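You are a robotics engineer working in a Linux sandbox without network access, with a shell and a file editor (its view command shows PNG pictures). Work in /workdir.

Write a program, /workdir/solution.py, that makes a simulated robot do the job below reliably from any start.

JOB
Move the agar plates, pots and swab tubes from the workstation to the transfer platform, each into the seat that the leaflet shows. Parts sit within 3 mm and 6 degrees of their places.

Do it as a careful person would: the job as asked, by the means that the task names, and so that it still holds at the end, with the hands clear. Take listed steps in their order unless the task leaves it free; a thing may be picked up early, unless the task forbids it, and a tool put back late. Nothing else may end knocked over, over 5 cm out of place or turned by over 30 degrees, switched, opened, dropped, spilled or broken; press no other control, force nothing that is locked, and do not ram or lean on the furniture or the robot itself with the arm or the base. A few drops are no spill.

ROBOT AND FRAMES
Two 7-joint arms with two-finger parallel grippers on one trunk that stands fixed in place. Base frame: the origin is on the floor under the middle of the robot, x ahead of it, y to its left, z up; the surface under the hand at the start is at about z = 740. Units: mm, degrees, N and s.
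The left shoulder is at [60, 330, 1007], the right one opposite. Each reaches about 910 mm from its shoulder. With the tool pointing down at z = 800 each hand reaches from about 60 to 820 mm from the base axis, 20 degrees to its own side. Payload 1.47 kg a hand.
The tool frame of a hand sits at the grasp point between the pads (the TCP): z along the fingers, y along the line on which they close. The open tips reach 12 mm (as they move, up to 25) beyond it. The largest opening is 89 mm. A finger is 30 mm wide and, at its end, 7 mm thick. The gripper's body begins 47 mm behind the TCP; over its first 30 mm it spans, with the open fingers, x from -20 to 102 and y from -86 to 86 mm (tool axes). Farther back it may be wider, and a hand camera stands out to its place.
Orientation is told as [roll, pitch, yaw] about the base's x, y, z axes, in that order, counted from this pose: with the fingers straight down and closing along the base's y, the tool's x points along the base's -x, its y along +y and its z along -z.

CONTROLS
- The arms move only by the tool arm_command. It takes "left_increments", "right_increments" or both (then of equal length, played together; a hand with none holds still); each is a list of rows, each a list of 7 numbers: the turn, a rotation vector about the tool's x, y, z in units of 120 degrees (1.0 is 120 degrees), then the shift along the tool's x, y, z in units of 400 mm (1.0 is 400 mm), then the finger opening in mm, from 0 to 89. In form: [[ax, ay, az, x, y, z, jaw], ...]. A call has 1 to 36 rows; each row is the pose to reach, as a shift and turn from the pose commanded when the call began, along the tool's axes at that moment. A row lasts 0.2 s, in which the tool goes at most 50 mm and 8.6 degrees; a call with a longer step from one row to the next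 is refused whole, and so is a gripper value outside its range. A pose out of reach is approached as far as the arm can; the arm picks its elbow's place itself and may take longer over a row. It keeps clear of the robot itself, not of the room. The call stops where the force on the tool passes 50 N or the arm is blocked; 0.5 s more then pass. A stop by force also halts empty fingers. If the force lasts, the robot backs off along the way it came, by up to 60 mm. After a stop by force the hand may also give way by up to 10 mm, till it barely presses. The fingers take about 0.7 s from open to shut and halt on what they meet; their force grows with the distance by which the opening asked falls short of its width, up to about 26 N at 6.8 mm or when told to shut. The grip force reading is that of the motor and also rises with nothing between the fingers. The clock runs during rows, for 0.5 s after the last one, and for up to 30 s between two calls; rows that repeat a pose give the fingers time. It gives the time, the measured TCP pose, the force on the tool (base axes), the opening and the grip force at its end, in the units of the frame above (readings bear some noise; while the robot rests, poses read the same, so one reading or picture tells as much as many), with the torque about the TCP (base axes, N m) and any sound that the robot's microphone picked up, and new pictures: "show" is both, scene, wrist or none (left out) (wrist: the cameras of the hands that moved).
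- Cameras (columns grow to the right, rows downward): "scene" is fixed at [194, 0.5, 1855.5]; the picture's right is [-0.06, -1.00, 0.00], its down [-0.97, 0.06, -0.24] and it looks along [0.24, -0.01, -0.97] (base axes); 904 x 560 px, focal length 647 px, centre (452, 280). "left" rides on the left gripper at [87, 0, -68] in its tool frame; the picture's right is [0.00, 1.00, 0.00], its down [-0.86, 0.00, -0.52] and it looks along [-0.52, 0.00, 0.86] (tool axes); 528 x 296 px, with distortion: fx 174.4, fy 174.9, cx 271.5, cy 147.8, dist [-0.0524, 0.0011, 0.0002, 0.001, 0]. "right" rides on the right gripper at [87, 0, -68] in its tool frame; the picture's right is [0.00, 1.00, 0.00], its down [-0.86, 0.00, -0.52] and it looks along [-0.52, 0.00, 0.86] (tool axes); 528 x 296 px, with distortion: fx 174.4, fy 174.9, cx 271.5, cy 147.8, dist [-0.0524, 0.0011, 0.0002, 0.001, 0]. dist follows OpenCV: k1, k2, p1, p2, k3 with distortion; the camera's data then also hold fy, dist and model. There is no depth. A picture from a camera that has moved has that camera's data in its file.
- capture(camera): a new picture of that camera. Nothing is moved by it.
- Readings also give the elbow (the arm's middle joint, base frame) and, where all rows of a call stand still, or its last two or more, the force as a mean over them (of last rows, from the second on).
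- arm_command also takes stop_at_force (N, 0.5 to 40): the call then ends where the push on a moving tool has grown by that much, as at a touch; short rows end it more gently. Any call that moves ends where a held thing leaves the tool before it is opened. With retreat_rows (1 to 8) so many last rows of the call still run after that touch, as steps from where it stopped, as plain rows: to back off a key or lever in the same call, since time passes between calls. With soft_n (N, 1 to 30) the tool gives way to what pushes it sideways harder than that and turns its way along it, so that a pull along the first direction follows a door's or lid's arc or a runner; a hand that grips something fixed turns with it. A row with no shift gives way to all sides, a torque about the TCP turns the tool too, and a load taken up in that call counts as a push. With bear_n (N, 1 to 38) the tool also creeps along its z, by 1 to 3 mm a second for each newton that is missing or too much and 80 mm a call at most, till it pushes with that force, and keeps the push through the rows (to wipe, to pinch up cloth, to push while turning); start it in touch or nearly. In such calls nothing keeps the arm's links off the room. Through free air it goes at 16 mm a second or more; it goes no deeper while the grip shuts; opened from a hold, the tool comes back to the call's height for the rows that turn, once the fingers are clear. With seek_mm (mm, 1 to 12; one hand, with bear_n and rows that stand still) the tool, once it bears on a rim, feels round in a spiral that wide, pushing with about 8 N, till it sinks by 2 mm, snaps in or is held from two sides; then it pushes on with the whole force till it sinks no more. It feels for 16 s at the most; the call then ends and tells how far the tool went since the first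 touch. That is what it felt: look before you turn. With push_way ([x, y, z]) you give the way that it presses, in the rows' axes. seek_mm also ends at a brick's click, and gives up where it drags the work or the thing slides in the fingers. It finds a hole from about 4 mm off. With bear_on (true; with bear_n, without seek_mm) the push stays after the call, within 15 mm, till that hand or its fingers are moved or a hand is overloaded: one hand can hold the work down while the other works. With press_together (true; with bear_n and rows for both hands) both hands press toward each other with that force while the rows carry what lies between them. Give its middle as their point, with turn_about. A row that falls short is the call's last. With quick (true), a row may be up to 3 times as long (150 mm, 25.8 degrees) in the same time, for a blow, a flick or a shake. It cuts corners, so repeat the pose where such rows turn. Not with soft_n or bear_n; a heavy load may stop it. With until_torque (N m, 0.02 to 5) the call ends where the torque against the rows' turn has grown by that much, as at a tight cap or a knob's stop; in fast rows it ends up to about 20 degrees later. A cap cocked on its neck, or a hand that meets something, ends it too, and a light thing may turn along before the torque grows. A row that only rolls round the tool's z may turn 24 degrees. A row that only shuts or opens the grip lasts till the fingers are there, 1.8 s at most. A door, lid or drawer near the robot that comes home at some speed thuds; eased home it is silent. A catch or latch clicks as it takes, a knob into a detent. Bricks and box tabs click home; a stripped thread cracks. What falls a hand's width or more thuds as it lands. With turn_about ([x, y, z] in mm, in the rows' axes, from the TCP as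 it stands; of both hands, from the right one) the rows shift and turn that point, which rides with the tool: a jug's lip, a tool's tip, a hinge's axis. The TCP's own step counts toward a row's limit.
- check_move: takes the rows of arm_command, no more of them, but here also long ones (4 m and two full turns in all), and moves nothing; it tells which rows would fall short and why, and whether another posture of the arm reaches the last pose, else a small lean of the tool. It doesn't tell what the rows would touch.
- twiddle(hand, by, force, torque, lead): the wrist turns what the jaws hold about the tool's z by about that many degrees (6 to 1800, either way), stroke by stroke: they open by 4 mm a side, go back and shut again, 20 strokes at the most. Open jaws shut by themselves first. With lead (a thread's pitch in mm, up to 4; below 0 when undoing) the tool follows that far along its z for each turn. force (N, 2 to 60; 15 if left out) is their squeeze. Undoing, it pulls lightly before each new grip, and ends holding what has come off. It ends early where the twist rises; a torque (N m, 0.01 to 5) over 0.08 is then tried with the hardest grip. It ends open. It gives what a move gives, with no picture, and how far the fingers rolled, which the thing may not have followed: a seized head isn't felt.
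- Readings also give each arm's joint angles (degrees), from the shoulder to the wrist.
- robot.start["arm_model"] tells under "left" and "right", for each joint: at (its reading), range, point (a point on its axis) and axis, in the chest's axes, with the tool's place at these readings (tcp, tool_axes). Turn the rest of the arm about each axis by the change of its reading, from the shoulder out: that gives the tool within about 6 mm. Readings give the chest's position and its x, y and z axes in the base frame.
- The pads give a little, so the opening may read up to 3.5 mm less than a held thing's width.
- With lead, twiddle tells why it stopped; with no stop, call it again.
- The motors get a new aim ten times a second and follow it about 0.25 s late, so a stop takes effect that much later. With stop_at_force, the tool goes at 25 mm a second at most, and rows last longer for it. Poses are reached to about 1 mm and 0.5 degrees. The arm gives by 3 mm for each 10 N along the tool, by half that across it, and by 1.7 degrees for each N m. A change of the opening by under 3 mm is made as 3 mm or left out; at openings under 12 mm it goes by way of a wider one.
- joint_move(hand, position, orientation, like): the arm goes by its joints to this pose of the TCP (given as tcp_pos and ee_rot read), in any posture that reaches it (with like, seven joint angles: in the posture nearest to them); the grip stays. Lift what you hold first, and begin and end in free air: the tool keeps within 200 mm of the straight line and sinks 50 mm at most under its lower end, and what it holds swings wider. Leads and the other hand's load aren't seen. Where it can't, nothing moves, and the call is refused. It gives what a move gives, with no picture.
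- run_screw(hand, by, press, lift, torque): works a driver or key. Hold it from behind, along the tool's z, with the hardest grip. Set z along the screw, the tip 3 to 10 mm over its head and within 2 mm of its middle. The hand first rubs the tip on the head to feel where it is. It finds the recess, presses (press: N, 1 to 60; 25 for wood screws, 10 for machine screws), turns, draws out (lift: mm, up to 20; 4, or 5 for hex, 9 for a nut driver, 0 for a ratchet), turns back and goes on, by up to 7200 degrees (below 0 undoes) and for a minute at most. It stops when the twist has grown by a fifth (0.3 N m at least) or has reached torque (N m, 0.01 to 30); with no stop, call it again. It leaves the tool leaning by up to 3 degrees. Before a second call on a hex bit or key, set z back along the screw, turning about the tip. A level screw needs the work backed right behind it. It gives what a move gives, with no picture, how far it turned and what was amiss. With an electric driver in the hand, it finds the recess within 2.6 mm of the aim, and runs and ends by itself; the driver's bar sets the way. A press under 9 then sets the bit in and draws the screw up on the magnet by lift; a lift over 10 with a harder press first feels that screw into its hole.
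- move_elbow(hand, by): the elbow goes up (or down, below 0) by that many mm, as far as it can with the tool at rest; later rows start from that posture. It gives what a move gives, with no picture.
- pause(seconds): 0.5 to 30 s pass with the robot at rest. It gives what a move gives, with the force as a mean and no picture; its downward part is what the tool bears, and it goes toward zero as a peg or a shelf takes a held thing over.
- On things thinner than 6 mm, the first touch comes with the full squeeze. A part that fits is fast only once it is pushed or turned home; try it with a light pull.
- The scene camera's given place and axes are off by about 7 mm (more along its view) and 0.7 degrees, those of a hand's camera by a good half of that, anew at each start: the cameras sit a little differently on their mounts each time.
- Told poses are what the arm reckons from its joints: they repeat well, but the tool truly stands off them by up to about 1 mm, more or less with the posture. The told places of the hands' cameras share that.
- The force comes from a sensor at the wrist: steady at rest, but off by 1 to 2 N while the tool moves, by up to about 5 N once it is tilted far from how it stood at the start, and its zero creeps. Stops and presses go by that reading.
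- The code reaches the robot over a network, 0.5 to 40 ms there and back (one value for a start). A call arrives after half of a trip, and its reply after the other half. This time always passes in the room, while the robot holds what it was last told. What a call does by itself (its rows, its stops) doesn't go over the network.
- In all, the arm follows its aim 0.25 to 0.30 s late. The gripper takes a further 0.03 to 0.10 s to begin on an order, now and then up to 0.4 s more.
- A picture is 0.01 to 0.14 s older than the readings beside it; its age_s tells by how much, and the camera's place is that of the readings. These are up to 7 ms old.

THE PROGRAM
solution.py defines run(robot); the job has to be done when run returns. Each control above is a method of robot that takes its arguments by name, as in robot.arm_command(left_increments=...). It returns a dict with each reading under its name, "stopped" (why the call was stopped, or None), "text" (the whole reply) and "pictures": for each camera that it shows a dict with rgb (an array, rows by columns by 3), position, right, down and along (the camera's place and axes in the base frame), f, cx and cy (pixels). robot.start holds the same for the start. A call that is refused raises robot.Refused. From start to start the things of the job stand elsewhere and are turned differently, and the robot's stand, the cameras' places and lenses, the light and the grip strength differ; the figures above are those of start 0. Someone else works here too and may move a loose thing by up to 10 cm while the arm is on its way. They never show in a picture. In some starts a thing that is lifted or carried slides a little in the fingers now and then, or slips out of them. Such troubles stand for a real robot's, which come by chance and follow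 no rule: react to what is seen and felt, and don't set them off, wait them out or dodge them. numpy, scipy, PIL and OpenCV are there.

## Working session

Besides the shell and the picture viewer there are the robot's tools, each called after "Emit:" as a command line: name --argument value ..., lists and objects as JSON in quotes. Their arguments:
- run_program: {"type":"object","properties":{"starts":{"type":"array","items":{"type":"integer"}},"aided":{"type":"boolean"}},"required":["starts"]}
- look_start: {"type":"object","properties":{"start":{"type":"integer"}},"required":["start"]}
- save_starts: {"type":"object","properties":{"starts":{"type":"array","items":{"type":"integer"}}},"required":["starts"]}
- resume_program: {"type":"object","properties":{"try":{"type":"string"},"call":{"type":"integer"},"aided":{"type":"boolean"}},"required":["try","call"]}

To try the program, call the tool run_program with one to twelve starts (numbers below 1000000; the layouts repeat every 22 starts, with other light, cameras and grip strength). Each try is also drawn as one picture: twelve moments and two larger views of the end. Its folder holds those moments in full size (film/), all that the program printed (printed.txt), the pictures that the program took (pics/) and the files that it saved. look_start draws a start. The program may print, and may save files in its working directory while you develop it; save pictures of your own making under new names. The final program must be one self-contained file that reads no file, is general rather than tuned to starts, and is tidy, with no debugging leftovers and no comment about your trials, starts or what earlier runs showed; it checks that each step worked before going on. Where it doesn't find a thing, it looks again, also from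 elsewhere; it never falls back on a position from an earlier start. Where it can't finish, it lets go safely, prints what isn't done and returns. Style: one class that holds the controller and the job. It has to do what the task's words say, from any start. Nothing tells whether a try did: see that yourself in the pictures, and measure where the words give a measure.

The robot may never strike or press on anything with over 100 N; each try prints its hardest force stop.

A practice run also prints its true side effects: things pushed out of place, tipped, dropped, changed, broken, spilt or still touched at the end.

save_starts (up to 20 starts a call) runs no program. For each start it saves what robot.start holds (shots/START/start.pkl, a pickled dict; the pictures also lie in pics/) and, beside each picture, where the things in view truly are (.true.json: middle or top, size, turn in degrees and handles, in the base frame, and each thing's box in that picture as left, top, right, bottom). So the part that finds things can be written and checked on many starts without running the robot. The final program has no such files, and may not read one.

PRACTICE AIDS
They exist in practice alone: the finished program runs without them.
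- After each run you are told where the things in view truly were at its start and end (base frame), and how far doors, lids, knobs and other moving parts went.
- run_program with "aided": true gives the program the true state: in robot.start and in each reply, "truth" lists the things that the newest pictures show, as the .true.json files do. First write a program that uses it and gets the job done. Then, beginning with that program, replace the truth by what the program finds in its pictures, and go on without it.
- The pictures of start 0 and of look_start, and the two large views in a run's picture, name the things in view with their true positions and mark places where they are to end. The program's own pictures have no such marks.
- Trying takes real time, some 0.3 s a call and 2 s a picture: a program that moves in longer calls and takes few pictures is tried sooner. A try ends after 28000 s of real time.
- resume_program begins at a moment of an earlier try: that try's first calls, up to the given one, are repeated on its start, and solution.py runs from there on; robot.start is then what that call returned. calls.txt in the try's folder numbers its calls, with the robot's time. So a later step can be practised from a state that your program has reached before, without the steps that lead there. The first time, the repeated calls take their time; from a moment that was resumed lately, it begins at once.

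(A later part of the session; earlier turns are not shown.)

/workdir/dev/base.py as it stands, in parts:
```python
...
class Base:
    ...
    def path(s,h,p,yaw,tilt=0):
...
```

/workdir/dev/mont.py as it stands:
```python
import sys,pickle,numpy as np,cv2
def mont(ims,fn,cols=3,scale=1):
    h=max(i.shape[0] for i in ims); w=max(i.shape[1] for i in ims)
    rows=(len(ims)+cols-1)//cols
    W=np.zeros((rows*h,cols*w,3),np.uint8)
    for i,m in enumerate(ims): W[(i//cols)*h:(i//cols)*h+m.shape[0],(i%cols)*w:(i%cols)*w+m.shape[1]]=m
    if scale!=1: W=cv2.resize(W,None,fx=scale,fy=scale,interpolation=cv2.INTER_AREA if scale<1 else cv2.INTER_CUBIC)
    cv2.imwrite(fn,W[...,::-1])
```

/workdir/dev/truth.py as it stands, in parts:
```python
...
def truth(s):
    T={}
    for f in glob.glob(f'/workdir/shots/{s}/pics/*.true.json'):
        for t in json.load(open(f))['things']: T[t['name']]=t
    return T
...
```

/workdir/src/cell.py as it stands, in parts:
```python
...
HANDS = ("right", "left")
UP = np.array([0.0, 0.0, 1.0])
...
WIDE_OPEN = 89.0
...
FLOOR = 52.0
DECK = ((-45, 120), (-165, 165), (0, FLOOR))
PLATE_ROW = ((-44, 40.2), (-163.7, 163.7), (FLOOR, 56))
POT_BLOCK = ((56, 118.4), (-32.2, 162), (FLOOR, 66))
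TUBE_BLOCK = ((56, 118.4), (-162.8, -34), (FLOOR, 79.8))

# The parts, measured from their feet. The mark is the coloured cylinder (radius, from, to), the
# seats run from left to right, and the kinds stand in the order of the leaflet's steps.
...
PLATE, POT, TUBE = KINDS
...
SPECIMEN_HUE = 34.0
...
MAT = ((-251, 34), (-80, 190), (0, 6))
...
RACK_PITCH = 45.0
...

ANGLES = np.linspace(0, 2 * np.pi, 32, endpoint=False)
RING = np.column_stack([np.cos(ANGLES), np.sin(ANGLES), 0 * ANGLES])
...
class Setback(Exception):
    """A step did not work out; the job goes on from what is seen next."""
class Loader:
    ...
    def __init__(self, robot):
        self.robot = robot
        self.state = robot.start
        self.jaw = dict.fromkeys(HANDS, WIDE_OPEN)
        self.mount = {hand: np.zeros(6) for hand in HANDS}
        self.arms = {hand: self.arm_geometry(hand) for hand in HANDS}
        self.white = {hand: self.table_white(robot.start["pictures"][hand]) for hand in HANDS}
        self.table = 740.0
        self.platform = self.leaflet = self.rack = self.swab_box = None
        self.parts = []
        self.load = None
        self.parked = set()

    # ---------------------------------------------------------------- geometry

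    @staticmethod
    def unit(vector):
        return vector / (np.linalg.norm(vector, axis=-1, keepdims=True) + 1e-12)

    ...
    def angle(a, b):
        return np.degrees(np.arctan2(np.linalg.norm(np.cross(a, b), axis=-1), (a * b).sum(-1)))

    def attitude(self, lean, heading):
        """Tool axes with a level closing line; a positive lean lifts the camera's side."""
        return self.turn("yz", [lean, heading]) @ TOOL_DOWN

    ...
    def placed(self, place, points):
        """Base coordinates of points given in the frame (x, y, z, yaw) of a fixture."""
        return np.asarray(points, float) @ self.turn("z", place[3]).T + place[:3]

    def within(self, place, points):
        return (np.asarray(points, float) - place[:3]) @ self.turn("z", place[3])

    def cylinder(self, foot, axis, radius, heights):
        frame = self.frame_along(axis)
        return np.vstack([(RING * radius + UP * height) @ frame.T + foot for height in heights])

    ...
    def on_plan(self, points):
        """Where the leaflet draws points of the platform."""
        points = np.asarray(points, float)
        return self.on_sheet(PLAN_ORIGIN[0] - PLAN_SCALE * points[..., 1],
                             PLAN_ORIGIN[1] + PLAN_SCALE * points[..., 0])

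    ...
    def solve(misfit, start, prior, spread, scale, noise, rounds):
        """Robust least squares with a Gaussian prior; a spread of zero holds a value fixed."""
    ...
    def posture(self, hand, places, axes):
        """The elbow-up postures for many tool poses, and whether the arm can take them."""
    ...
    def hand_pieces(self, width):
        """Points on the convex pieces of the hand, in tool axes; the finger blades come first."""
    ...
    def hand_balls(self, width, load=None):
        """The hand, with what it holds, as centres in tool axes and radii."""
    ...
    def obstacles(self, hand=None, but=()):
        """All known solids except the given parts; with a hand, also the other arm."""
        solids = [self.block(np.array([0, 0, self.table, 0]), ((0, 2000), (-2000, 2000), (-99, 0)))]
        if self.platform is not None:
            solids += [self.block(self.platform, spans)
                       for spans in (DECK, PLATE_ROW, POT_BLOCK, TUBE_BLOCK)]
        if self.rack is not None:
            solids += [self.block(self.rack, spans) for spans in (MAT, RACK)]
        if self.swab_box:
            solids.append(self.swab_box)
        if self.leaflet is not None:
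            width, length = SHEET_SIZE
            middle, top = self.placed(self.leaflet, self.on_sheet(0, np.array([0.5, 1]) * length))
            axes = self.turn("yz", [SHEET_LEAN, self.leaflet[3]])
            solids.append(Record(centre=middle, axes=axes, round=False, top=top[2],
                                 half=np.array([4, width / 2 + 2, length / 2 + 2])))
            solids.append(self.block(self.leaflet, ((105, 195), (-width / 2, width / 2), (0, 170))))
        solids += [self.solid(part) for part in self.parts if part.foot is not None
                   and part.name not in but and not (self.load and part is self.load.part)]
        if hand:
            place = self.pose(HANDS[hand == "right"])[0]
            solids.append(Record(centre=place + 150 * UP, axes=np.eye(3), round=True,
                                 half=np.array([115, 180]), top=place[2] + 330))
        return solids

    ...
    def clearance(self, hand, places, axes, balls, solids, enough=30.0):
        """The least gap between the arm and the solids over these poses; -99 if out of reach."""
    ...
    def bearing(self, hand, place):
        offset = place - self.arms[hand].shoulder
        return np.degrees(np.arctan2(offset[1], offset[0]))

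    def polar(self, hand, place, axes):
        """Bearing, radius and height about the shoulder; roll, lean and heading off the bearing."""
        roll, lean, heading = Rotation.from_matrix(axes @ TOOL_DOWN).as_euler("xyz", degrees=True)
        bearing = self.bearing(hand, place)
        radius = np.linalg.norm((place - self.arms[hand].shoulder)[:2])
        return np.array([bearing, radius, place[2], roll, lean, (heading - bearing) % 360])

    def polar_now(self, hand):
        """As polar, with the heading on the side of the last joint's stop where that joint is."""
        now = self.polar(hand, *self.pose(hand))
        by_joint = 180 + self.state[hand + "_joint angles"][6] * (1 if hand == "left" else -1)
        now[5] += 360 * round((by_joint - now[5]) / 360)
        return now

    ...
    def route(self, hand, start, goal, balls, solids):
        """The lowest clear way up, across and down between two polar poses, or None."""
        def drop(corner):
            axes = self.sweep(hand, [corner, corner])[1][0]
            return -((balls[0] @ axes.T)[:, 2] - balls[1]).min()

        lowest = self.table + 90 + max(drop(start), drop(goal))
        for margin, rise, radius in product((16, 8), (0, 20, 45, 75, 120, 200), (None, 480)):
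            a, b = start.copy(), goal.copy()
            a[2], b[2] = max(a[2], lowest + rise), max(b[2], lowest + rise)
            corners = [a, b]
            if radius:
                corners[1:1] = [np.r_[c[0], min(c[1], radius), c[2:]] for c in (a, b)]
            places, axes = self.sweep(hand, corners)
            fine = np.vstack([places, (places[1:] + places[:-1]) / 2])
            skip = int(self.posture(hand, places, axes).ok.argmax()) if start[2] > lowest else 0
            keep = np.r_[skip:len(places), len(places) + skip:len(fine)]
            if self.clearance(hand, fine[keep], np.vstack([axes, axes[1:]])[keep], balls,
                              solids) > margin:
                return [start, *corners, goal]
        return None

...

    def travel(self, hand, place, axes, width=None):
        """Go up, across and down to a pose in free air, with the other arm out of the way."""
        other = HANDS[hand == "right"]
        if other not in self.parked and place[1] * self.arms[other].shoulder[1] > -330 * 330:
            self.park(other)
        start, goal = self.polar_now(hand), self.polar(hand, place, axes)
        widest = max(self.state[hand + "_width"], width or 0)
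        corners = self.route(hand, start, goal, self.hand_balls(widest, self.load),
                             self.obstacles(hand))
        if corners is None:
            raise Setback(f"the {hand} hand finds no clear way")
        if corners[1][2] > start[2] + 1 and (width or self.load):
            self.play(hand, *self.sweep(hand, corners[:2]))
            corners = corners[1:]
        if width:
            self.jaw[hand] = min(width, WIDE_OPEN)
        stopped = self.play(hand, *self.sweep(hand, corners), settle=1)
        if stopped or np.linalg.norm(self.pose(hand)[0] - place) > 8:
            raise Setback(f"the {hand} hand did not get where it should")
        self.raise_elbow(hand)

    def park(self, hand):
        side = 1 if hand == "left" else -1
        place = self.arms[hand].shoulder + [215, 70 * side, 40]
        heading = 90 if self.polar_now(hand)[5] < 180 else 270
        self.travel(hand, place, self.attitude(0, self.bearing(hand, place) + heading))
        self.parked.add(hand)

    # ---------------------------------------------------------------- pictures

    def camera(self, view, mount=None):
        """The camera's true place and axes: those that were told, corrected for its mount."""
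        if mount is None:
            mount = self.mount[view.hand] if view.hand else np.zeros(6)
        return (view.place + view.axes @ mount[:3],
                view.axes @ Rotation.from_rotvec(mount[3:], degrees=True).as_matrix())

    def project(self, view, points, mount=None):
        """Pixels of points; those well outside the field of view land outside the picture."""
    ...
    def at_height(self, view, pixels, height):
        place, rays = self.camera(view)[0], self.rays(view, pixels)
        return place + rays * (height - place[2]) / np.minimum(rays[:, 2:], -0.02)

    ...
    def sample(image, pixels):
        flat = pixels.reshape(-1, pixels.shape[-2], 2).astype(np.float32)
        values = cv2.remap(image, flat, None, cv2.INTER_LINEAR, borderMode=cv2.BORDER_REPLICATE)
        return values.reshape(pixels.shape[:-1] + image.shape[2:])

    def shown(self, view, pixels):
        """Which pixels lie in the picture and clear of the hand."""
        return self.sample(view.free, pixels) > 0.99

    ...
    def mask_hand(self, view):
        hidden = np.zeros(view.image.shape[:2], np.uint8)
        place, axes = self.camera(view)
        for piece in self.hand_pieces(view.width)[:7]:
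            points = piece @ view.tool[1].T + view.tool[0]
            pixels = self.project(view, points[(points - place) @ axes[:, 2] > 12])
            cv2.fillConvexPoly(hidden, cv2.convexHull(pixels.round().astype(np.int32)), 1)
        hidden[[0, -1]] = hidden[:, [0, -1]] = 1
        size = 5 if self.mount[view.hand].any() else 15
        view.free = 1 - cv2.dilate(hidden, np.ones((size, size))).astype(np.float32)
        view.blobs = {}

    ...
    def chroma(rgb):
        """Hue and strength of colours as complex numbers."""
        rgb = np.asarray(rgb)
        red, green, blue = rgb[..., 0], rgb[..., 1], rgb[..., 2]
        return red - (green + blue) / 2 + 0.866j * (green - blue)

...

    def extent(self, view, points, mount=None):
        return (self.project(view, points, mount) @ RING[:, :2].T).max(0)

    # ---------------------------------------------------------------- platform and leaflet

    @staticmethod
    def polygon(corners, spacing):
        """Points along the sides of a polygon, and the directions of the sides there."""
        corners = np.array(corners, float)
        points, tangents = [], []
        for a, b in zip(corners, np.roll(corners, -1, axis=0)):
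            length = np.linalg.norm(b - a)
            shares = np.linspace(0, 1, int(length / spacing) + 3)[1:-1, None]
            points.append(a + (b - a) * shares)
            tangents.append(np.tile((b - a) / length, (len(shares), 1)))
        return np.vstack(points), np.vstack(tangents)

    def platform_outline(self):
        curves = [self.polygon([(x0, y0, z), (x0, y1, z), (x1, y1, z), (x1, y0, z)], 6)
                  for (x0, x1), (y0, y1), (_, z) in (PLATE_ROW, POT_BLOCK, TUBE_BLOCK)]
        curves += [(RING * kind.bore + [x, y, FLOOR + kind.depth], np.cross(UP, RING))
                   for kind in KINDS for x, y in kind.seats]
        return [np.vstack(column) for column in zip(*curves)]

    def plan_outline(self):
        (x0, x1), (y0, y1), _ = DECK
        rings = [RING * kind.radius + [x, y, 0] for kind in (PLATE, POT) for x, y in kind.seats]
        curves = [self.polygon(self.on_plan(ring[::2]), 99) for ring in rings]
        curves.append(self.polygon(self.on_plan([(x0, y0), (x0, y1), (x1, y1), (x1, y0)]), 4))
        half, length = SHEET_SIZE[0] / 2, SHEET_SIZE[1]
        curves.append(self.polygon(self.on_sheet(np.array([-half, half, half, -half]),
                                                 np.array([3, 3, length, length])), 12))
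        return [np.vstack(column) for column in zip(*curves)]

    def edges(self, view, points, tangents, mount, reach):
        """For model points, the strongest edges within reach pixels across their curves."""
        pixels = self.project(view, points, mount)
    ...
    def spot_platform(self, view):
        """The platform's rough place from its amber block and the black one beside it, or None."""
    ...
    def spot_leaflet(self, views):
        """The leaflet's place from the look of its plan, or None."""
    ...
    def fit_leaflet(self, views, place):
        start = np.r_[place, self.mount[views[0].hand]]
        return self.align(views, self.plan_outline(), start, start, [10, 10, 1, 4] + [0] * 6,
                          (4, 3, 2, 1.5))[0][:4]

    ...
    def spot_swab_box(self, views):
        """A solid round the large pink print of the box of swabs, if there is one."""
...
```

```bash
cd /workdir && python - <<'E'
import re
s=open('src/cell.py').read()

s=s.replace('''TUBE_BLOCK = ((56, 118.4), (-162.8, -34), (FLOOR, 79.8))
''','''TUBE_BLOCK = ((56, 118.4), (-162.8, -34), (FLOOR, 79.8))
SIDE_WALL = ((-600, 600), (-900, -440), (0, 900))
''')
s=s.replace('''for spans in (DECK, PLATE_ROW, POT_BLOCK, TUBE_BLOCK)]''','''for spans in (DECK, PLATE_ROW, POT_BLOCK, TUBE_BLOCK, SIDE_WALL)]''')
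s=s.replace('''ANGLES = np.linspace''','''# Where parts are looked for, and where one may be set down on its way.
BENCH = ((180, 1050), (-750, 650))
STAGING = tuple(product(range(350, 531, 30), range(-240, 151, 30)))

ANGLES = np.linspace''')
s=s.replace('''        self.parked = set()
''','''        self.parked = set()
        self.seater = "right"
        self.overview = []
''',1)
s=s.replace('''        lowest = self.table + 90 + max(drop(start), drop(goal))
''','''        unknown = not self.parts or any(part.foot is None for part in self.parts)
        lowest = self.table + (160 if unknown else 90) + max(drop(start), drop(goal))
''')
old=s[s.index('    def travel(self'):s.index('        start, goal = self.polar_now(hand), self.polar(hand, place, axes)')]
s=s.replace(old,'''    def travel(self, hand, place, axes, width=None):
        """Go to a pose in free air, with the other arm out of the way."""
        self.park(HANDS[hand == "right"])
        self.cross(hand, place, axes, width)

    def cross(self, hand, place, axes, width=None):
        """Go up, across and down to a pose."""
''')
old=s[s.index('    def park(self'):s.index('    # ---------------------------------------------------------------- pictures')]
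s=s.replace(old,'''    def park(self, hand):
        if hand not in self.parked:
            place = self.arms[hand].shoulder + [215, 70 if hand == "left" else -70, 40]
            heading = 90 if self.polar_now(hand)[5] < 180 else 270
            self.cross(hand, place, self.attitude(0, self.bearing(hand, place) + heading))
            self.parked.add(hand)

''')
s=s.replace('''        for piece in self.hand_pieces(view.width)[:7]:
''','''        pieces = self.hand_pieces(view.width)[:7]
        for piece in pieces:
''').replace('''        pieces = self.hand_pieces(view.width)[:7]
        for piece in pieces:
''','''        for piece in self.hand_pieces(view.width)[:7]:
''')
s=s.replace('''    def extent(self, view, points, mount=None):
        return (self.project(view, points, mount) @ RING[:, :2].T).max(0)
''','''    def extent(self, view, points, mount=None):
        return (self.project(view, points, mount) @ RING[:, :2].T).max(0)

    def hidden(self, view, points, solids):
        """Which points lie behind one of the solids."""
        sight = self.camera(view)[0] - points
        steps = np.arange(6, min(400, np.linalg.norm(sight, axis=1).min()), 5)
        probes = (points[:, None] + self.unit(sight)[:, None] * steps[:, None]).reshape(-1, 3)
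        blocked = np.zeros(len(probes), bool)
        for solid in solids:
            low = probes[:, 2] < solid.top + 1
            blocked[low] |= self.distance(solid, probes[low]) < 1.5
        return blocked.reshape(len(points), -1).any(1)

    def look_at(self, hand, target, distance, lean, heading):
        """A picture with the tool aimed at the target, or from as near as the arm gets; or None.

        The heading counts from the direction in which the arm stretches.
        """
        axes = self.attitude(lean, self.bearing(hand, target) + heading)
        inward = self.unit((self.arms[hand].shoulder - target) * [1, 1, 0])
        balls, solids = self.hand_balls(WIDE_OPEN), self.obstacles(hand)
        for back, rise in product(range(0, 401, 25), (0, 40)):
            place = target - distance * axes[:, 2] + back * inward + rise * UP
            if (self.posture(hand, place[None], axes[None]).slack[0] > 15
                    and self.clearance(hand, place[None], axes[None], balls, solids) > 18):
                try:
                    self.travel(hand, place, axes, WIDE_OPEN)
                except Setback:
                    return None
                return self.look(hand)
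        return None

    def looks(self, hand, lookouts):
        return [view for view in (self.look_at(hand, *where) for where in lookouts) if view]
''')
s+='''
    # ---------------------------------------------------------------- finding the parts

    def mark(self, kind, foot, axis):
        return self.cylinder(foot, axis, kind.mark[0], kind.mark[1:])

    def match(self, view, part, foot, axis):
        """How well, from 0 to 1, the view shows the part in this pose, and by which blob."""
        expected = self.extent(view, self.mark(part.kind, foot, axis))
        size = expected.mean()
        best = 0.0, None
        for blob in self.blobs(view, part.colour):
            if blob.valid.mean() > 0.3:
                gaps = np.minimum(np.abs(blob.extent - expected)[blob.valid] / (1 + 0.25 * size), 2)
                merit = (1 - gaps.mean()) * min(1, 0.4 + size / 15, 0.3 + blob.valid.mean())
                if merit > best[0]:
                    best = merit, blob
        return best

    def fit_part(self, part, blobs, foot, axis, spread, frame=None):
        """The pose that best explains the blobs, and its misfit in pixels.

        The spread tells how far the mark may shift along the frame's axes and turn about them.
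        """
        frame = np.eye(3) if frame is None else frame
        middle = np.mean(part.kind.mark[1:])
        points, solids = self.mark(part.kind, foot, axis), self.obstacles(but=[part.name])
        usable = []
        for blob in blobs:
            tips = points[(self.project(blob.view, points) @ RING[:, :2].T).argmax(0)]
            usable.append(blob.valid & ~self.hidden(blob.view, tips, solids))

        def pose(x):
            turned = Rotation.from_rotvec(frame @ x[3:], degrees=True).apply(axis)
            return foot + frame @ x[:3] + (axis - turned) * middle, turned

        def misfit(x):
            moved = self.mark(part.kind, *pose(x))
            return np.concatenate([(self.extent(blob.view, moved) - blob.extent)[good]
                                   for blob, good in zip(blobs, usable)])

        x = np.zeros(6)
        for scale in (3, 0.8):
            x = self.solve(misfit, x, np.zeros(6), spread, scale, 1.2, 3)
        errors = np.minimum(np.abs(misfit(x)), 3)
        return *pose(x), errors.mean() if len(errors) > 8 else 3.0

    def support(self, point):
        """The height of what lies under a point."""
        height = self.table
        for place, spans in ((self.rack, MAT), (self.platform, DECK)):
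            if place is not None and all(low < value < high for value, (low, high)
                                         in zip(self.within(place, point), spans[:2])):
                height = place[2] + spans[2][1]
        return height

    def guesses(self, part, blob):
        """The resting poses in which the part could be that blob."""
        kind, view = part.kind, blob.view
        middle = np.mean(kind.mark[1:])
        rests = [(middle, UP)] + [(kind.radius, axis) for axis in RING[:16:2] if kind is not PLATE]
        for level, (height, axis) in product(self.table + np.array([3, FLOOR + 1]), rests):
            centre = self.at_height(view, blob.middle, level + height)[0]
            if (abs(self.support(centre) - level) > 10
                    or not all(low < value < high for value, (low, high) in zip(centre, BENCH))):
                continue
            foot = centre - axis * middle
            expected = self.extent(view, self.mark(kind, foot, axis))
            design = np.column_stack([RING[:, :2], np.ones(len(RING))])[blob.valid]
            shift_x, shift_y, growth = np.linalg.lstsq(design, (blob.extent - expected)[blob.valid],
                                                       rcond=None)[0]
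            if abs(growth) < 0.8 + 0.3 * expected.mean():
                pixel = self.project(view, centre) + [shift_x, shift_y]
                yield self.at_height(view, pixel, level + height)[0] - axis * middle, axis

    def find(self, part, views, near=None, least=0.45):
        """The part's likeliest pose in the views, with the blobs that show it, or None."""
        middle = np.mean(part.kind.mark[1:])
        solids = self.obstacles(but=[other.name for other in self.parts])
        others = [self.solid(other) for other in self.parts
                  if other is not part and other.foot is not None]
        poses = [] if part.foot is None else [(part.foot, part.axis)]
        for view in views:
            for blob in self.blobs(view, part.colour):
                if blob.valid.mean() > 0.4:
                    poses += self.guesses(part, blob)
        ranked = []
        for foot, axis in poses:
            centre = (foot + axis * middle)[None]
            if near is not None and np.linalg.norm((centre[0] - near)[:2]) > 170:
                continue
            if min(self.distance(solid, centre)[0] for solid in solids + others) < 1:
                continue
            clear = [view for view in views if self.match(view, part, foot, axis)[1]
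                     and not self.hidden(view, centre, solids)[0]]
            merit = sum(self.match(view, part, foot, axis)[0] for view in clear)
            ranked.append((merit * (1 if axis[2] > 0.7 else 0.85), foot, axis, clear))
        best = None
        for _, foot, axis, clear in sorted(ranked, key=lambda entry: -entry[0])[:4]:
            blobs = [self.match(view, part, foot, axis)[1] for view in clear]
            if not blobs:
                continue
            spread = (20, 20, 4, 5, 5, 0) if axis[2] > 0.7 else (20, 20, 3, 0, 0, 15)
            foot, axis, _ = self.fit_part(part, blobs, foot, axis, spread)
            matches = [self.match(view, part, foot, axis) for view in clear]
            merit = sum(entry[0] for entry in matches) * (1 if axis[2] > 0.7 else 0.93)
            if merit > least and (best is None or merit > best.merit):
                best = Record(merit=merit, foot=foot, axis=axis,
                              blobs=[blob for share, blob in matches if share > 0.25])
        return best if best and best.blobs else None

    def body_side(self, part, blobs, centre, axis):
        """The axis of a lying part, turned so that it points from the body to the cap."""
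        kind = part.kind
        along = np.linspace(kind.radius + 5, np.mean(kind.mark[1:]) - 4, 12)
        side = np.cross(UP, axis)

        def contrast(view, way):
            spine = centre - np.outer(along, way)
            lines = spine + np.array([0, 1.6, -1.6])[:, None, None] * kind.radius * side
            pixels = self.project(view, lines)
            inside, left, right = self.sample(view.image, pixels)
            change = np.minimum(np.abs(inside - left).sum(1), np.abs(inside - right).sum(1))
            tan = self.chroma(inside) * np.exp(-1j * np.radians(SPECIMEN_HUE))
            change += 4 * np.maximum(tan.real - 2 * np.abs(tan.imag), 0)
            return (change * self.shown(view, pixels[0])).sum()

        return max((axis, -axis), key=lambda way: sum(contrast(b.view, way) for b in blobs))

    def adopt(self, part, found):
        """Take a finding as the part's pose, together with earlier sights that agree with it."""
        kind, foot, axis = part.kind, found.foot, found.axis
        middle = np.mean(kind.mark[1:])
        still = part.foot is not None and np.linalg.norm(
            (part.foot + part.axis * middle - foot - axis * middle)[:2]) < 6
        blobs = (part.sights if still else []) + found.blobs
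        part.sights = blobs = sorted(blobs, key=lambda blob: blob.area)[-4:]
        part.steady = False
        if axis[2] < 0.7:
            foot, axis, _ = self.fit_part(part, blobs, foot, axis, (20, 20, 3, 0, 0, 15))
            centre = foot + axis * middle
            axis = self.body_side(part, blobs, centre, axis)
            foot = centre - axis * middle
        else:
            level = self.support(foot)
            flat = self.fit_part(part, blobs, np.r_[foot[:2] + axis[:2] * middle, level], UP,
                                 (20, 20, 0.5, 0, 0, 0))
            foot, axis, misfit = self.fit_part(part, blobs, flat[0], UP, (20, 20, 4, 6, 6, 0))
            askew = self.angle(axis, UP) > 4.5 or abs(foot[2] - level) > 2.5
            if not askew or flat[2] < misfit + 0.12:
                foot, axis, part.steady = np.r_[flat[0][:2], level], UP, True
        part.foot, part.axis, part.last = foot, axis, foot

    def lose(self, part, place):
        part.foot, part.axis, part.last, part.sights, part.seated = None, UP, place, [], False

    def track(self, view, target=None):
        """Follow the loose parts in a new view. Tells whether the target was seen."""
        seen = False
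        for part in self.parts:
            if part.foot is None or (self.load and part is self.load.part):
                continue
            if part is not target:
                points = self.mark(part.kind, part.foot, part.axis)
                if (part.seated or self.match(view, part, part.foot, part.axis)[1]
                        or np.linalg.norm(part.foot - view.place) > 400):
                    continue
            found = self.find(part, [view], part.foot, 0.4 if part is target else 0.65)
            if found:
                self.adopt(part, found)
                seen |= part is target
        return seen

    def spot_rack(self):
        """The rack's place from the tubes that stand in it, or None."""
        feet = [part.foot for part in self.parts
                if part.kind is TUBE and part.foot is not None and part.axis[2] > 0.9]
        if len(feet) < len(TUBE.seats):
            return None
        feet = sorted(feet, key=lambda foot: foot[1])
        row = feet[-1] - feet[0]
        if abs(np.linalg.norm(row) - RACK_PITCH * (len(feet) - 1)) > 10:
            return None
        return np.array([*np.mean(feet, axis=0)[:2], self.table,
                         np.degrees(np.arctan2(-row[0], row[1]))])

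    # ---------------------------------------------------------------- survey

    def bench_lookouts(self, hand, second=False):
        side = 1 if hand == "left" else -1
        stops = ([(380, 380, 0, 270), (620, 380, 15, 235), (800, 200, 25, 180), (640, 20, 10, 120),
                  (380, 60, 0, 90)] if not second else
                 [(330, 220, 0, 40), (560, 200, 0, 50), (760, 400, 20, 140), (880, 80, 35, 200),
                  (500, 500, 0, 300)])
        return [(np.array([x, y * side, self.table]), 230, lean, heading)
                for x, y, lean, heading in stops]

    def find_platform(self):
        for hand, y in product(HANDS, (-250, -450, 0, 250)):
            view = self.look_at(hand, np.array([450, y, self.table]), 260, 0, 320)
            self.platform = self.spot_platform(view) if view else None
            if self.platform is not None:
                self.seater = min(HANDS, key=lambda h: np.linalg.norm(
                    (self.arms[h].shoulder - self.platform[:3])[:2]))
                return
        raise Setback("the transfer platform was not found")

    def study_platform(self, hand):
        """Calibrate the hand's camera on views from all round the platform."""
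        stops = [(10, 0, 190, 0, 320), (30, -70, 130, 0, 270), (10, 0, 200, 15, 180),
                 (30, 70, 130, 0, 90), (10, 0, 150, 0, 40)]
        for extra in (0, 50):
            views = self.looks(hand, [
                (self.placed(self.platform, (x, y, FLOOR)), distance + extra, lean, heading)
                for x, y, distance, lean, heading in stops])
            if len(views) > 2 and self.calibrate(hand, views, settled=hand != self.seater):
                return views
            stops.reverse()
        raise Setback(f"the {hand} camera could not measure the platform")

    def read_leaflet(self, views):
        hand = self.seater
        for y in (-150, 0, 150, None):
            self.leaflet = self.spot_leaflet(views)
            if self.leaflet is not None or y is None:
                break
            views += self.looks(hand, [(self.placed(self.platform, (70, y, FLOOR)), 140, 0, 320)])
        if self.leaflet is None:
            raise Setback("the leaflet was not found")
        close = []
        for y, distance, heading in ((-230, 55, 270), (190, 55, 90), (-160, 70, 300), (0, 70, 60)):
            target = self.placed(self.leaflet, self.on_plan((-70, y, 0)) - [45, 0, 0])
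            target[2] = self.table + TUBE_BLOCK[2][1]
            close += self.looks(hand, [(target, distance, 0, heading)])
            if close:
                self.leaflet = self.fit_leaflet(close, self.leaflet)
                parts = self.read_plan(close)
                if parts:
                    return parts
        raise Setback("the leaflet could not be read")

    def survey(self):
        self.find_platform()
        views = self.study_platform(self.seater)
        self.parts = self.read_leaflet(views)
        other = HANDS[self.seater == "right"]
        views += self.looks(self.seater, self.bench_lookouts(self.seater)[3:])
        views += self.study_platform(other)
        for second in (False, True):
            views += self.looks(other, self.bench_lookouts(other, second))
            self.swab_box = self.spot_swab_box(views)
            for part in reversed(self.parts):
                found = self.find(part, views, least=1.0)
                if found:
                    self.adopt(part, found)
                if self.rack is None:
                    self.rack = self.spot_rack()
            if all(part.foot is not None for part in self.parts):
                break
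        self.overview = views
'''
s=s.replace('''                points = self.mark(part.kind, part.foot, part.axis)
                if (part.seated''','''                if (part.seated''')
open('src/cell.py','w').write(s)
E
cat > solution.py <<'E'
import sys, time, pickle, traceback
sys.path.insert(0,'/workdir/src'); sys.path.insert(0,'/workdir/dev')
from devrun import run
E
cat > dev/devrun.py <<'E'
import sys,time,pickle,traceback,numpy as np
import cell
from cell import *
class Proxy:
    def __init__(s,r,log): s.r=r; s.start=r.start; s.Refused=r.Refused; s.log=log; s.n=0; s.truth={}; s.pic=None
    def __getattr__(s,name):
        f=getattr(s.r,name)
        def g(**k):
            s.n+=1
            try: o=f(**k)
            except s.Refused as e:
                s.log(f'REFUSED {name} {str(e)[:300]}'); raise
            for t in o.get('truth') or []: s.truth[t['name']]=t
            if name=='capture': s.pic=o['pictures'][k['camera']]
            if o.get('stopped') and 'stop_at_force' not in k: s.log(f'STOPPED {name} {o["stopped"]}')
            return o
        return g
def tname(p): return p.name if p.kind is PLATE else f'{p.colour}-capped {p.kind.name}'
class Dev(Loader):
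    def __init__(s,robot):
        s.f=open('dev.txt','w'); s.shots=[]; s.t0=time.process_time()
        super().__init__(Proxy(robot,s.log))
    def log(s,*a):
        print(f'[{s.robot.n} {s.state["clock"]:.0f}s cpu{time.process_time()-s.t0:.0f}]',*a,file=s.f,flush=True)
    def look(s,hand):
        v=super().look(hand); v.n=len(s.shots)
        s.shots.append(dict(h=hand,pic=s.robot.pic,st={k:x for k,x in s.state.items() if k not in('pictures','truth','text','arm_model')},truth=dict(s.robot.truth),load=s.load and (s.load.part.name,s.load.foot,s.load.axis),call=s.robot.n))
        return v
    def err(s,p,foot=None,axis=None):
        t=s.robot.truth.get(tname(p))
        if foot is None: foot,axis=p.foot,p.axis
        if foot is None: return f'{p.name}: MISSING'
        c=foot+axis*p.kind.height/2
        if not t: return f'{p.name}: {c.round(1)} tilt {s.angle(axis,UP):.0f}'
        return f'{p.name}: err {(c-t["centre"]).round(1)} tilt {s.angle(axis,UP):.0f}/{t["tilt"]} {"steady" if p.steady else "ASKEW"} n{len(p.sights)}'
    def cross(s,hand,place,axes,width=None):
        try: super().cross(hand,place,axes,width)
        except Setback as e:
            s.log('CROSS FAIL',hand,s.polar(hand,place,axes).round(),s.polar_now(hand).round(),np.round(s.state[hand+'_joint angles']),e); raise
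    def calibrate(s,hand,views,settled):
        ok=super().calibrate(hand,views,settled); s.log('calib',hand,len(views),ok,s.platform.round(1),s.mount[hand].round(2)); return ok
    def align(s,views,*a):
        x,n=super().align(views,*a); s.agree=n/len(views); s.log('  align',len(views),x[:4].round(2),n); return x,n
    def read_plan(s,views):
        p=super().read_plan(views); s.log('plan',len(views),p and [q.colour for q in p]); return p
    def save(s):
        st={k:v for k,v in s.robot.start.items()}
        pickle.dump(dict(start=st,shots=s.shots,mount=s.mount,platform=s.platform,leaflet=s.leaflet,rack=s.rack,swab_box=s.swab_box),open('log.pkl','wb'))
def run(robot):
    d=Dev(robot)
    try:
        d.survey()
        d.log('leaflet',d.leaflet.round(1),'rack',d.rack,'box',d.swab_box and (d.swab_box.centre.round(),d.swab_box.half.round()))
        for p in d.parts: d.log(d.err(p))
    except Exception: d.log(traceback.format_exc())
    d.save()
E
```

```text
(no output)
```

Emit:
run_program --starts '[0]' --aided true

```text
start 0: the program ran to its end; ended at 40 s after 23 calls; force stops 0; side effects: none; picture: runs/008_start0/film.png
truly, at the start (base frame, mm): brown agar plate middle [366.0, 58.0, 748.0], turned 52.0 degrees; red agar plate middle [636.0, 176.0, 754.0], turned -70.0 degrees; yellow agar plate middle [576.0, 70.0, 754.0], turned 123.0 degrees; purple agar plate middle [626.0, 305.0, 748.0], turned -77.0 degrees; green-capped pot middle [440.0, 297.0, 775.0], turned 116.0 degrees; orange-capped pot middle [394.0, 168.0, 775.0], turned 165.0 degrees; blue-capped pot middle [711.0, 260.0, 775.0], turned 170.0 degrees; pink-capped swab tube middle [729.0, 5.0, 788.0], turned -90.0 degrees; black-capped swab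 tube middle [729.0, 95.0, 788.0], turned -90.0 degrees; green-capped swab tube middle [729.0, 50.0, 788.0], turned -90.0 degrees
truly, at the end (base frame, mm): brown agar plate middle [366.0, 58.0, 748.0], turned 52.0 degrees; red agar plate middle [636.0, 176.0, 754.0], turned -70.0 degrees; yellow agar plate middle [576.0, 70.0, 754.0], turned 123.0 degrees; purple agar plate middle [626.0, 305.0, 748.0], turned -77.0 degrees; green-capped pot middle [440.0, 297.0, 775.0], turned 116.0 degrees; orange-capped pot middle [394.0, 168.0, 775.0], turned 165.0 degrees; blue-capped pot middle [711.0, 260.0, 775.0], turned 170.0 degrees; pink-capped swab tube middle [729.0, 5.0, 788.0], turned -90.0 degrees; black-capped swab tube middle [729.0, 95.0, 788.0], turned -90.0 degrees; green-capped swab tube middle [729.0, 50.0, 788.0], turned -90.0 degrees
```

```bash
cd /workdir && cat runs/008_start0/dev.txt; cat > dev/sh.py <<'E'
import sys,pickle,numpy as np,cv2
sys.path.insert(0,'/workdir/dev')
from mont import mont
L=pickle.load(open(sys.argv[1]+'/log.pkl','rb'))
idx=eval(sys.argv[2]) if len(sys.argv)>2 else range(len(L['shots']))
ims=[]
for i in idx:
    if i>=len(L['shots']): break
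    im=L['shots'][i]['pic']['rgb'].copy(); cv2.putText(im,f"{i}{L['shots'][i]['h'][0]}",(4,16),0,0.55,(255,0,0),2); ims.append(im)
mont(ims,'/workdir/v/m.png',int(sys.argv[3]) if len(sys.argv)>3 else 3,float(sys.argv[4]) if len(sys.argv)>4 else 1)
E
python dev/sh.py runs/008_start0
```

```text
[13 20s cpu1]   align 5 [ 5.5667e+02 -2.3486e+02  7.3986e+02  2.0000e-01] 2309
[13 20s cpu1] calib right 5 True [ 5.567e+02 -2.349e+02  7.399e+02  2.000e-01] [  0.69   0.55 -10.01   0.27   0.14  -0.75]
[13 20s cpu1]   align 5 [ 708.9  -279.41  741.11    3.37] 696
[15 28s cpu1]   align 1 [ 707.28 -280.26  741.34    4.14] 99
[15 28s cpu1] plan 1 None
[18 34s cpu1]   align 2 [ 709.19 -279.89  740.58    3.45] 268
[18 34s cpu1] plan 2 ['purple', 'yellow', 'red', 'brown', 'blue', 'orange', 'green', 'green', 'black', 'pink']
[23 40s cpu3] Traceback (most recent call last):
  File "/workdir/dev/devrun.py", line 52, in run
    d.survey()
    ~~~~~~~~^^
  File "/workdir/src/cell.py", line 1071, in survey
    views += self.study_platform(other)
             ~~~~~~~~~~~~~~~~~~~^^^^^^^
  File "/workdir/src/cell.py", line 1042, in study_platform
    raise Setback(f"the {hand} camera could not measure the platform")
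cell.Setback: the left camera could not measure the platform
```

View /workdir/v/m.png

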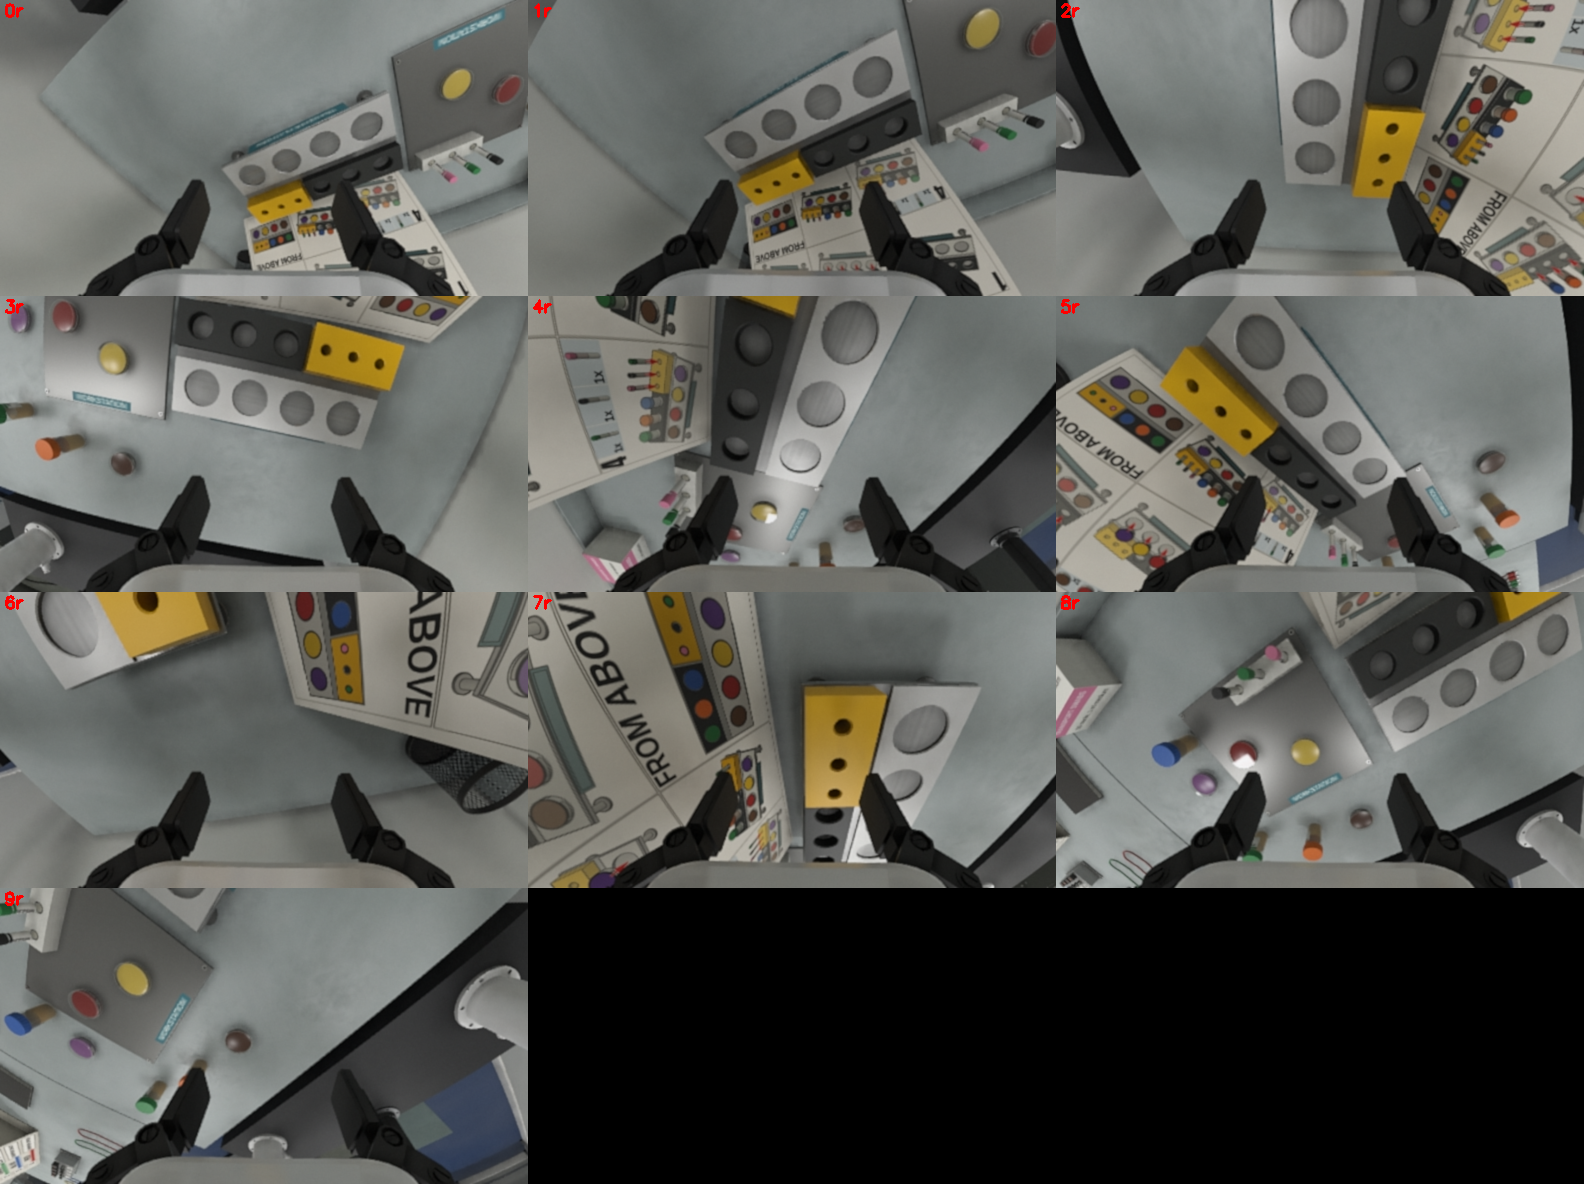

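```bash
cd /workdir && cat runs/008_start0/calls.txt | cut -c1-160
```

```text
1 4.0 s arm_command
2 6.2 s arm_command
3 6.2 s capture
4 8.0 s arm_command
5 8.0 s capture
6 10.8 s arm_command
7 10.8 s capture
8 14.2 s arm_command
9 14.2 s capture
10 17.6 s arm_command
11 17.6 s capture
12 20.4 s arm_command
13 20.4 s capture
14 27.8 s arm_command
15 27.8 s capture
16 28.8 s arm_command
17 34.2 s arm_command
18 34.3 s capture
19 35.1 s arm_command
20 37.9 s arm_command
21 37.9 s capture
22 40.3 s arm_command
23 40.3 s capture
```

```bash
cd /workdir && python - <<'E'
s=open('src/cell.py').read()
s=s.replace('''        axes = self.attitude(lean, self.bearing(hand, target) + heading)
        inward =''','''        self.park(HANDS[hand == "right"])
        axes = self.attitude(lean, self.bearing(hand, target) + heading)
        inward =''')
s=s.replace('''                try:
                    self.travel(hand, place, axes, WIDE_OPEN)''','''                try:
                    self.cross(hand, place, axes, WIDE_OPEN)''')
s=s.replace("((-230, 55, 270), (190, 55, 90), (-160, 70, 300), (0, 70, 60))","((-30, 55, 80), (-160, 55, 270), (-160, 70, 300), (0, 70, 50))")
open('src/cell.py','w').write(s)
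E
```

```text
(no output)
```

Emit:
run_program --starts '[0,2,6]' --aided true

```text
start 0: the program ran to its end; ended at 84 s after 47 calls; force stops 0; side effects: none; picture: runs/009_start0/film.png
truly, at the start (base frame, mm): brown agar plate middle [366.0, 58.0, 748.0], turned 52.0 degrees; red agar plate middle [636.0, 176.0, 754.0], turned -70.0 degrees; yellow agar plate middle [576.0, 70.0, 754.0], turned 123.0 degrees; purple agar plate middle [626.0, 305.0, 748.0], turned -77.0 degrees; green-capped pot middle [440.0, 297.0, 775.0], turned 116.0 degrees; orange-capped pot middle [394.0, 168.0, 775.0], turned 165.0 degrees; blue-capped pot middle [711.0, 260.0, 775.0], turned 170.0 degrees; pink-capped swab tube middle [729.0, 5.0, 788.0], turned -90.0 degrees; black-capped swab tube middle [729.0, 95.0, 788.0], turned -90.0 degrees; green-capped swab tube middle [729.0, 50.0, 788.0], turned -90.0 degrees
truly, at the end (base frame, mm): brown agar plate middle [366.0, 58.0, 748.0], turned 52.0 degrees; red agar plate middle [636.0, 176.0, 754.0], turned -70.0 degrees; yellow agar plate middle [576.0, 70.0, 754.0], turned 123.0 degrees; purple agar plate middle [626.0, 305.0, 748.0], turned -77.0 degrees; green-capped pot middle [440.0, 297.0, 775.0], turned 116.0 degrees; orange-capped pot middle [394.0, 168.0, 775.0], turned 165.0 degrees; blue-capped pot middle [711.0, 260.0, 775.0], turned 170.0 degrees; pink-capped swab tube middle [729.0, 5.0, 788.0], turned -90.0 degrees; black-capped swab tube middle [729.0, 95.0, 788.0], turned -90.0 degrees; green-capped swab tube middle [729.0, 50.0, 788.0], turned -90.0 degrees

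start 2: the program ran to its end; ended at 114 s after 59 calls; force stops 0; side effects: none; picture: runs/009_start2/film.png
truly, at the start (base frame, mm): brown agar plate middle [565.0, 96.0, 754.0], turned -26.0 degrees; red agar plate middle [821.0, 243.0, 748.0], turned -118.0 degrees; yellow agar plate middle [566.0, 254.0, 754.0], turned 31.0 degrees; purple agar plate middle [687.0, 274.0, 754.0], turned -95.0 degrees; green-capped pot middle [440.0, 281.0, 759.0], turned 96.0 degrees; orange-capped pot middle [412.0, 89.0, 775.0], turned -18.0 degrees; blue-capped pot middle [564.0, 395.0, 775.0], turned -145.0 degrees; pink-capped swab tube middle [729.0, 105.0, 788.0], turned -90.0 degrees; black-capped swab tube middle [729.0, 195.0, 788.0], turned -90.0 degrees; green-capped swab tube middle [729.0, 150.0, 788.0], turned -90.0 degrees
truly, at the end (base frame, mm): brown agar plate middle [565.0, 96.0, 754.0], turned -26.0 degrees; red agar plate middle [821.0, 243.0, 748.0], turned -118.0 degrees; yellow agar plate middle [566.0, 254.0, 754.0], turned 31.0 degrees; purple agar plate middle [687.0, 274.0, 754.0], turned -95.0 degrees; green-capped pot middle [440.0, 281.0, 759.0], turned 96.0 degrees; orange-capped pot middle [412.0, 89.0, 775.0], turned -18.0 degrees; blue-capped pot middle [564.0, 395.0, 775.0], turned -145.0 degrees; pink-capped swab tube middle [729.0, 105.0, 788.0], turned -90.0 degrees; black-capped swab tube middle [729.0, 195.0, 788.0], turned -90.0 degrees; green-capped swab tube middle [729.0, 150.0, 788.0], turned -90.0 degrees

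start 6: the program ran to its end; ended at 42 s after 19 calls; force stops 0; side effects: none; picture: runs/009_start6/film.png
truly, at the start (base frame, mm): brown agar plate middle [684.0, -24.0, 754.0], turned -174.0 degrees; red agar plate middle [410.0, 12.0, 748.0], turned 86.0 degrees; yellow agar plate middle [603.0, 116.0, 748.0], turned 62.0 degrees; purple agar plate middle [750.0, 103.0, 748.0], turned 171.0 degrees; green-capped pot middle [923.0, -182.0, 775.0], turned -100.0 degrees; orange-capped pot middle [876.0, -85.0, 775.0], turned -24.0 degrees; blue-capped pot middle [641.0, -118.0, 781.0], turned 50.0 degrees; pink-capped swab tube middle [729.0, -195.0, 788.0], turned -90.0 degrees; black-capped swab tube middle [729.0, -105.0, 788.0], turned -90.0 degrees; green-capped swab tube middle [729.0, -150.0, 788.0], turned -90.0 degrees; leaflet middle [834.0, -484.0, 873.0], turned -85.0 degrees
truly, at the end (base frame, mm): brown agar plate middle [684.0, -24.0, 754.0], turned -174.0 degrees; red agar plate middle [410.0, 12.0, 748.0], turned 86.0 degrees; yellow agar plate middle [603.0, 116.0, 748.0], turned 62.0 degrees; purple agar plate middle [750.0, 103.0, 748.0], turned 171.0 degrees; green-capped pot middle [923.0, -182.0, 775.0], turned -100.0 degrees; orange-capped pot middle [876.0, -85.0, 775.0], turned -24.0 degrees; blue-capped pot middle [641.0, -118.0, 781.0], turned 50.0 degrees; pink-capped swab tube middle [729.0, -195.0, 788.0], turned -90.0 degrees; black-capped swab tube middle [729.0, -105.0, 788.0], turned -90.0 degrees; green-capped swab tube middle [729.0, -150.0, 788.0], turned -90.0 degrees
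```

```bash
cd /workdir && tail -n 40 runs/009_*/dev.txt; python dev/sh.py runs/009_start0 'range(6,30)' 3 0.9
```

```text
==> runs/009_start0/dev.txt <==
[13 20s cpu1]   align 5 [ 5.5663e+02 -2.3497e+02  7.3973e+02  1.8000e-01] 2323
[13 20s cpu1] calib right 5 True [ 5.566e+02 -2.350e+02  7.397e+02  2.000e-01] [ 0.61  1.06 -9.85  0.4   0.13 -0.72]
[13 20s cpu1]   align 5 [ 708.96 -279.51  740.95    3.29] 698
[15 24s cpu2]   align 1 [ 709.77 -279.05  740.38    3.28] 195
[15 24s cpu2] plan 1 None
[18 31s cpu2]   align 2 [ 709.5  -279.57  740.87    3.31] 324
[18 31s cpu2] plan 2 ['purple', 'yellow', 'red', 'brown', 'blue', 'orange', 'green', 'green', 'black', 'pink']
[36 62s cpu3]   align 5 [ 5.5663e+02 -2.3497e+02  7.3973e+02  1.8000e-01] 2004
[36 62s cpu3] calib left 5 True [ 5.566e+02 -2.350e+02  7.397e+02  2.000e-01] [-1.45  0.08  0.01  0.16 -0.03 -0.05]
[47 84s cpu42] leaflet [ 709.5 -279.6  740.9    3.3] rack [729.86398481  52.28318547 739.7329423    5.16810195] box (array([909., 376., 780.]), array([58., 91., 40.]))
[47 84s cpu42] purple agar plate: err [ 0.   0.3 -0.3] tilt 0/0 steady n4
[47 84s cpu42] yellow agar plate: err [-0.3 -0.5 -0.3] tilt 0/0 steady n4
[47 84s cpu42] red agar plate: err [-0.9  0.3 -0.3] tilt 0/0 steady n4
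[47 84s cpu42] brown agar plate: err [-0.8  0.1 -0.3] tilt 9/0 ASKEW n4
[47 84s cpu42] blue pot: err [-0.1  0.9  0.2] tilt 0/0 steady n4
[47 84s cpu42] orange pot: err [-0.  -0.3  0.2] tilt 0/0 steady n4
[47 84s cpu42] green pot: err [-0.6  0.1  0.2] tilt 0/0 steady n4
[47 84s cpu42] green swab tube: err [ 0.3  1.9 -0.3] tilt 2/0 ASKEW n4
[47 84s cpu42] black swab tube: err [-1.7 -0.4 -0.5] tilt 2/0 ASKEW n4
[47 84s cpu42] pink swab tube: err [2.3 1.6 0.4] tilt 4/0 ASKEW n4

==> runs/009_start2/dev.txt <==
[24 49s cpu2]   align 5 [ 5.5738e+02 -1.3372e+02  7.3999e+02  2.1000e-01] 2317
[24 49s cpu2] calib right 5 True [ 5.574e+02 -1.337e+02  7.400e+02  2.000e-01] [-1.19  2.74 -1.62  0.19  0.04 -0.23]
[24 49s cpu2]   align 5 [777.09 -32.46 740.6   -2.99] 667
[26 52s cpu2]   align 1 [776.09 -31.18 741.32  -2.92] 172
[26 52s cpu2] plan 1 None
[29 60s cpu2]   align 2 [775.77 -32.03 742.05  -3.23] 278
[29 60s cpu2] plan 2 ['purple', 'yellow', 'red', 'brown', 'blue', 'orange', 'green', 'green', 'black', 'pink']
[47 92s cpu3]   align 5 [ 5.5738e+02 -1.3372e+02  7.3999e+02  2.1000e-01] 1996
[47 92s cpu3] calib left 5 True [ 5.574e+02 -1.337e+02  7.400e+02  2.000e-01] [-0.22 -0.69 -1.81 -0.18 -0.25 -0.04]
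[59 114s cpu36] leaflet [775.8 -32.  742.1  -3.2] rack [729.2294353  153.04065455 739.98681171   2.26291019] box (array([909., 472., 780.]), array([60., 98., 40.]))
[59 114s cpu36] purple agar plate: err [-1.1  0.9 -0. ] tilt 0/0 steady n4
[59 114s cpu36] yellow agar plate: err [-0.9  1.2 -0. ] tilt 0/0 steady n4
[59 114s cpu36] red agar plate: err [-0.2  1.6  1.1] tilt 6/0 ASKEW n4
[59 114s cpu36] brown agar plate: err [-0.6  1.3  0.8] tilt 6/0 ASKEW n4
[59 114s cpu36] blue pot: err [-1.9  1.3  0.5] tilt 0/0 steady n4
[59 114s cpu36] orange pot: err [-0.6 -0.9  0.5] tilt 0/0 steady n4
[59 114s cpu36] green pot: err [ 1.3 -2.2  1. ] tilt 90/86 ASKEW n4
[59 114s cpu36] green swab tube: err [0.1 3.3 0.7] tilt 3/0 ASKEW n4
[59 114s cpu36] black swab tube: err [-1.6  1.5  1.2] tilt 2/0 ASKEW n4
[59 114s cpu36] pink swab tube: err [0.5 1.2 1. ] tilt 1/0 ASKEW n4

==> runs/009_start6/dev.txt <==
[19 42s cpu1] Traceback (most recent call last):
  File "/workdir/dev/devrun.py", line 52, in run
    d.survey()
    ~~~~~~~~^^
  File "/workdir/src/cell.py", line 1067, in survey
    self.find_platform()
    ~~~~~~~~~~~~~~~~~~^^
  File "/workdir/src/cell.py", line 1030, in find_platform
    raise Setback("the transfer platform was not found")
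cell.Setback: the transfer platform was not found
```

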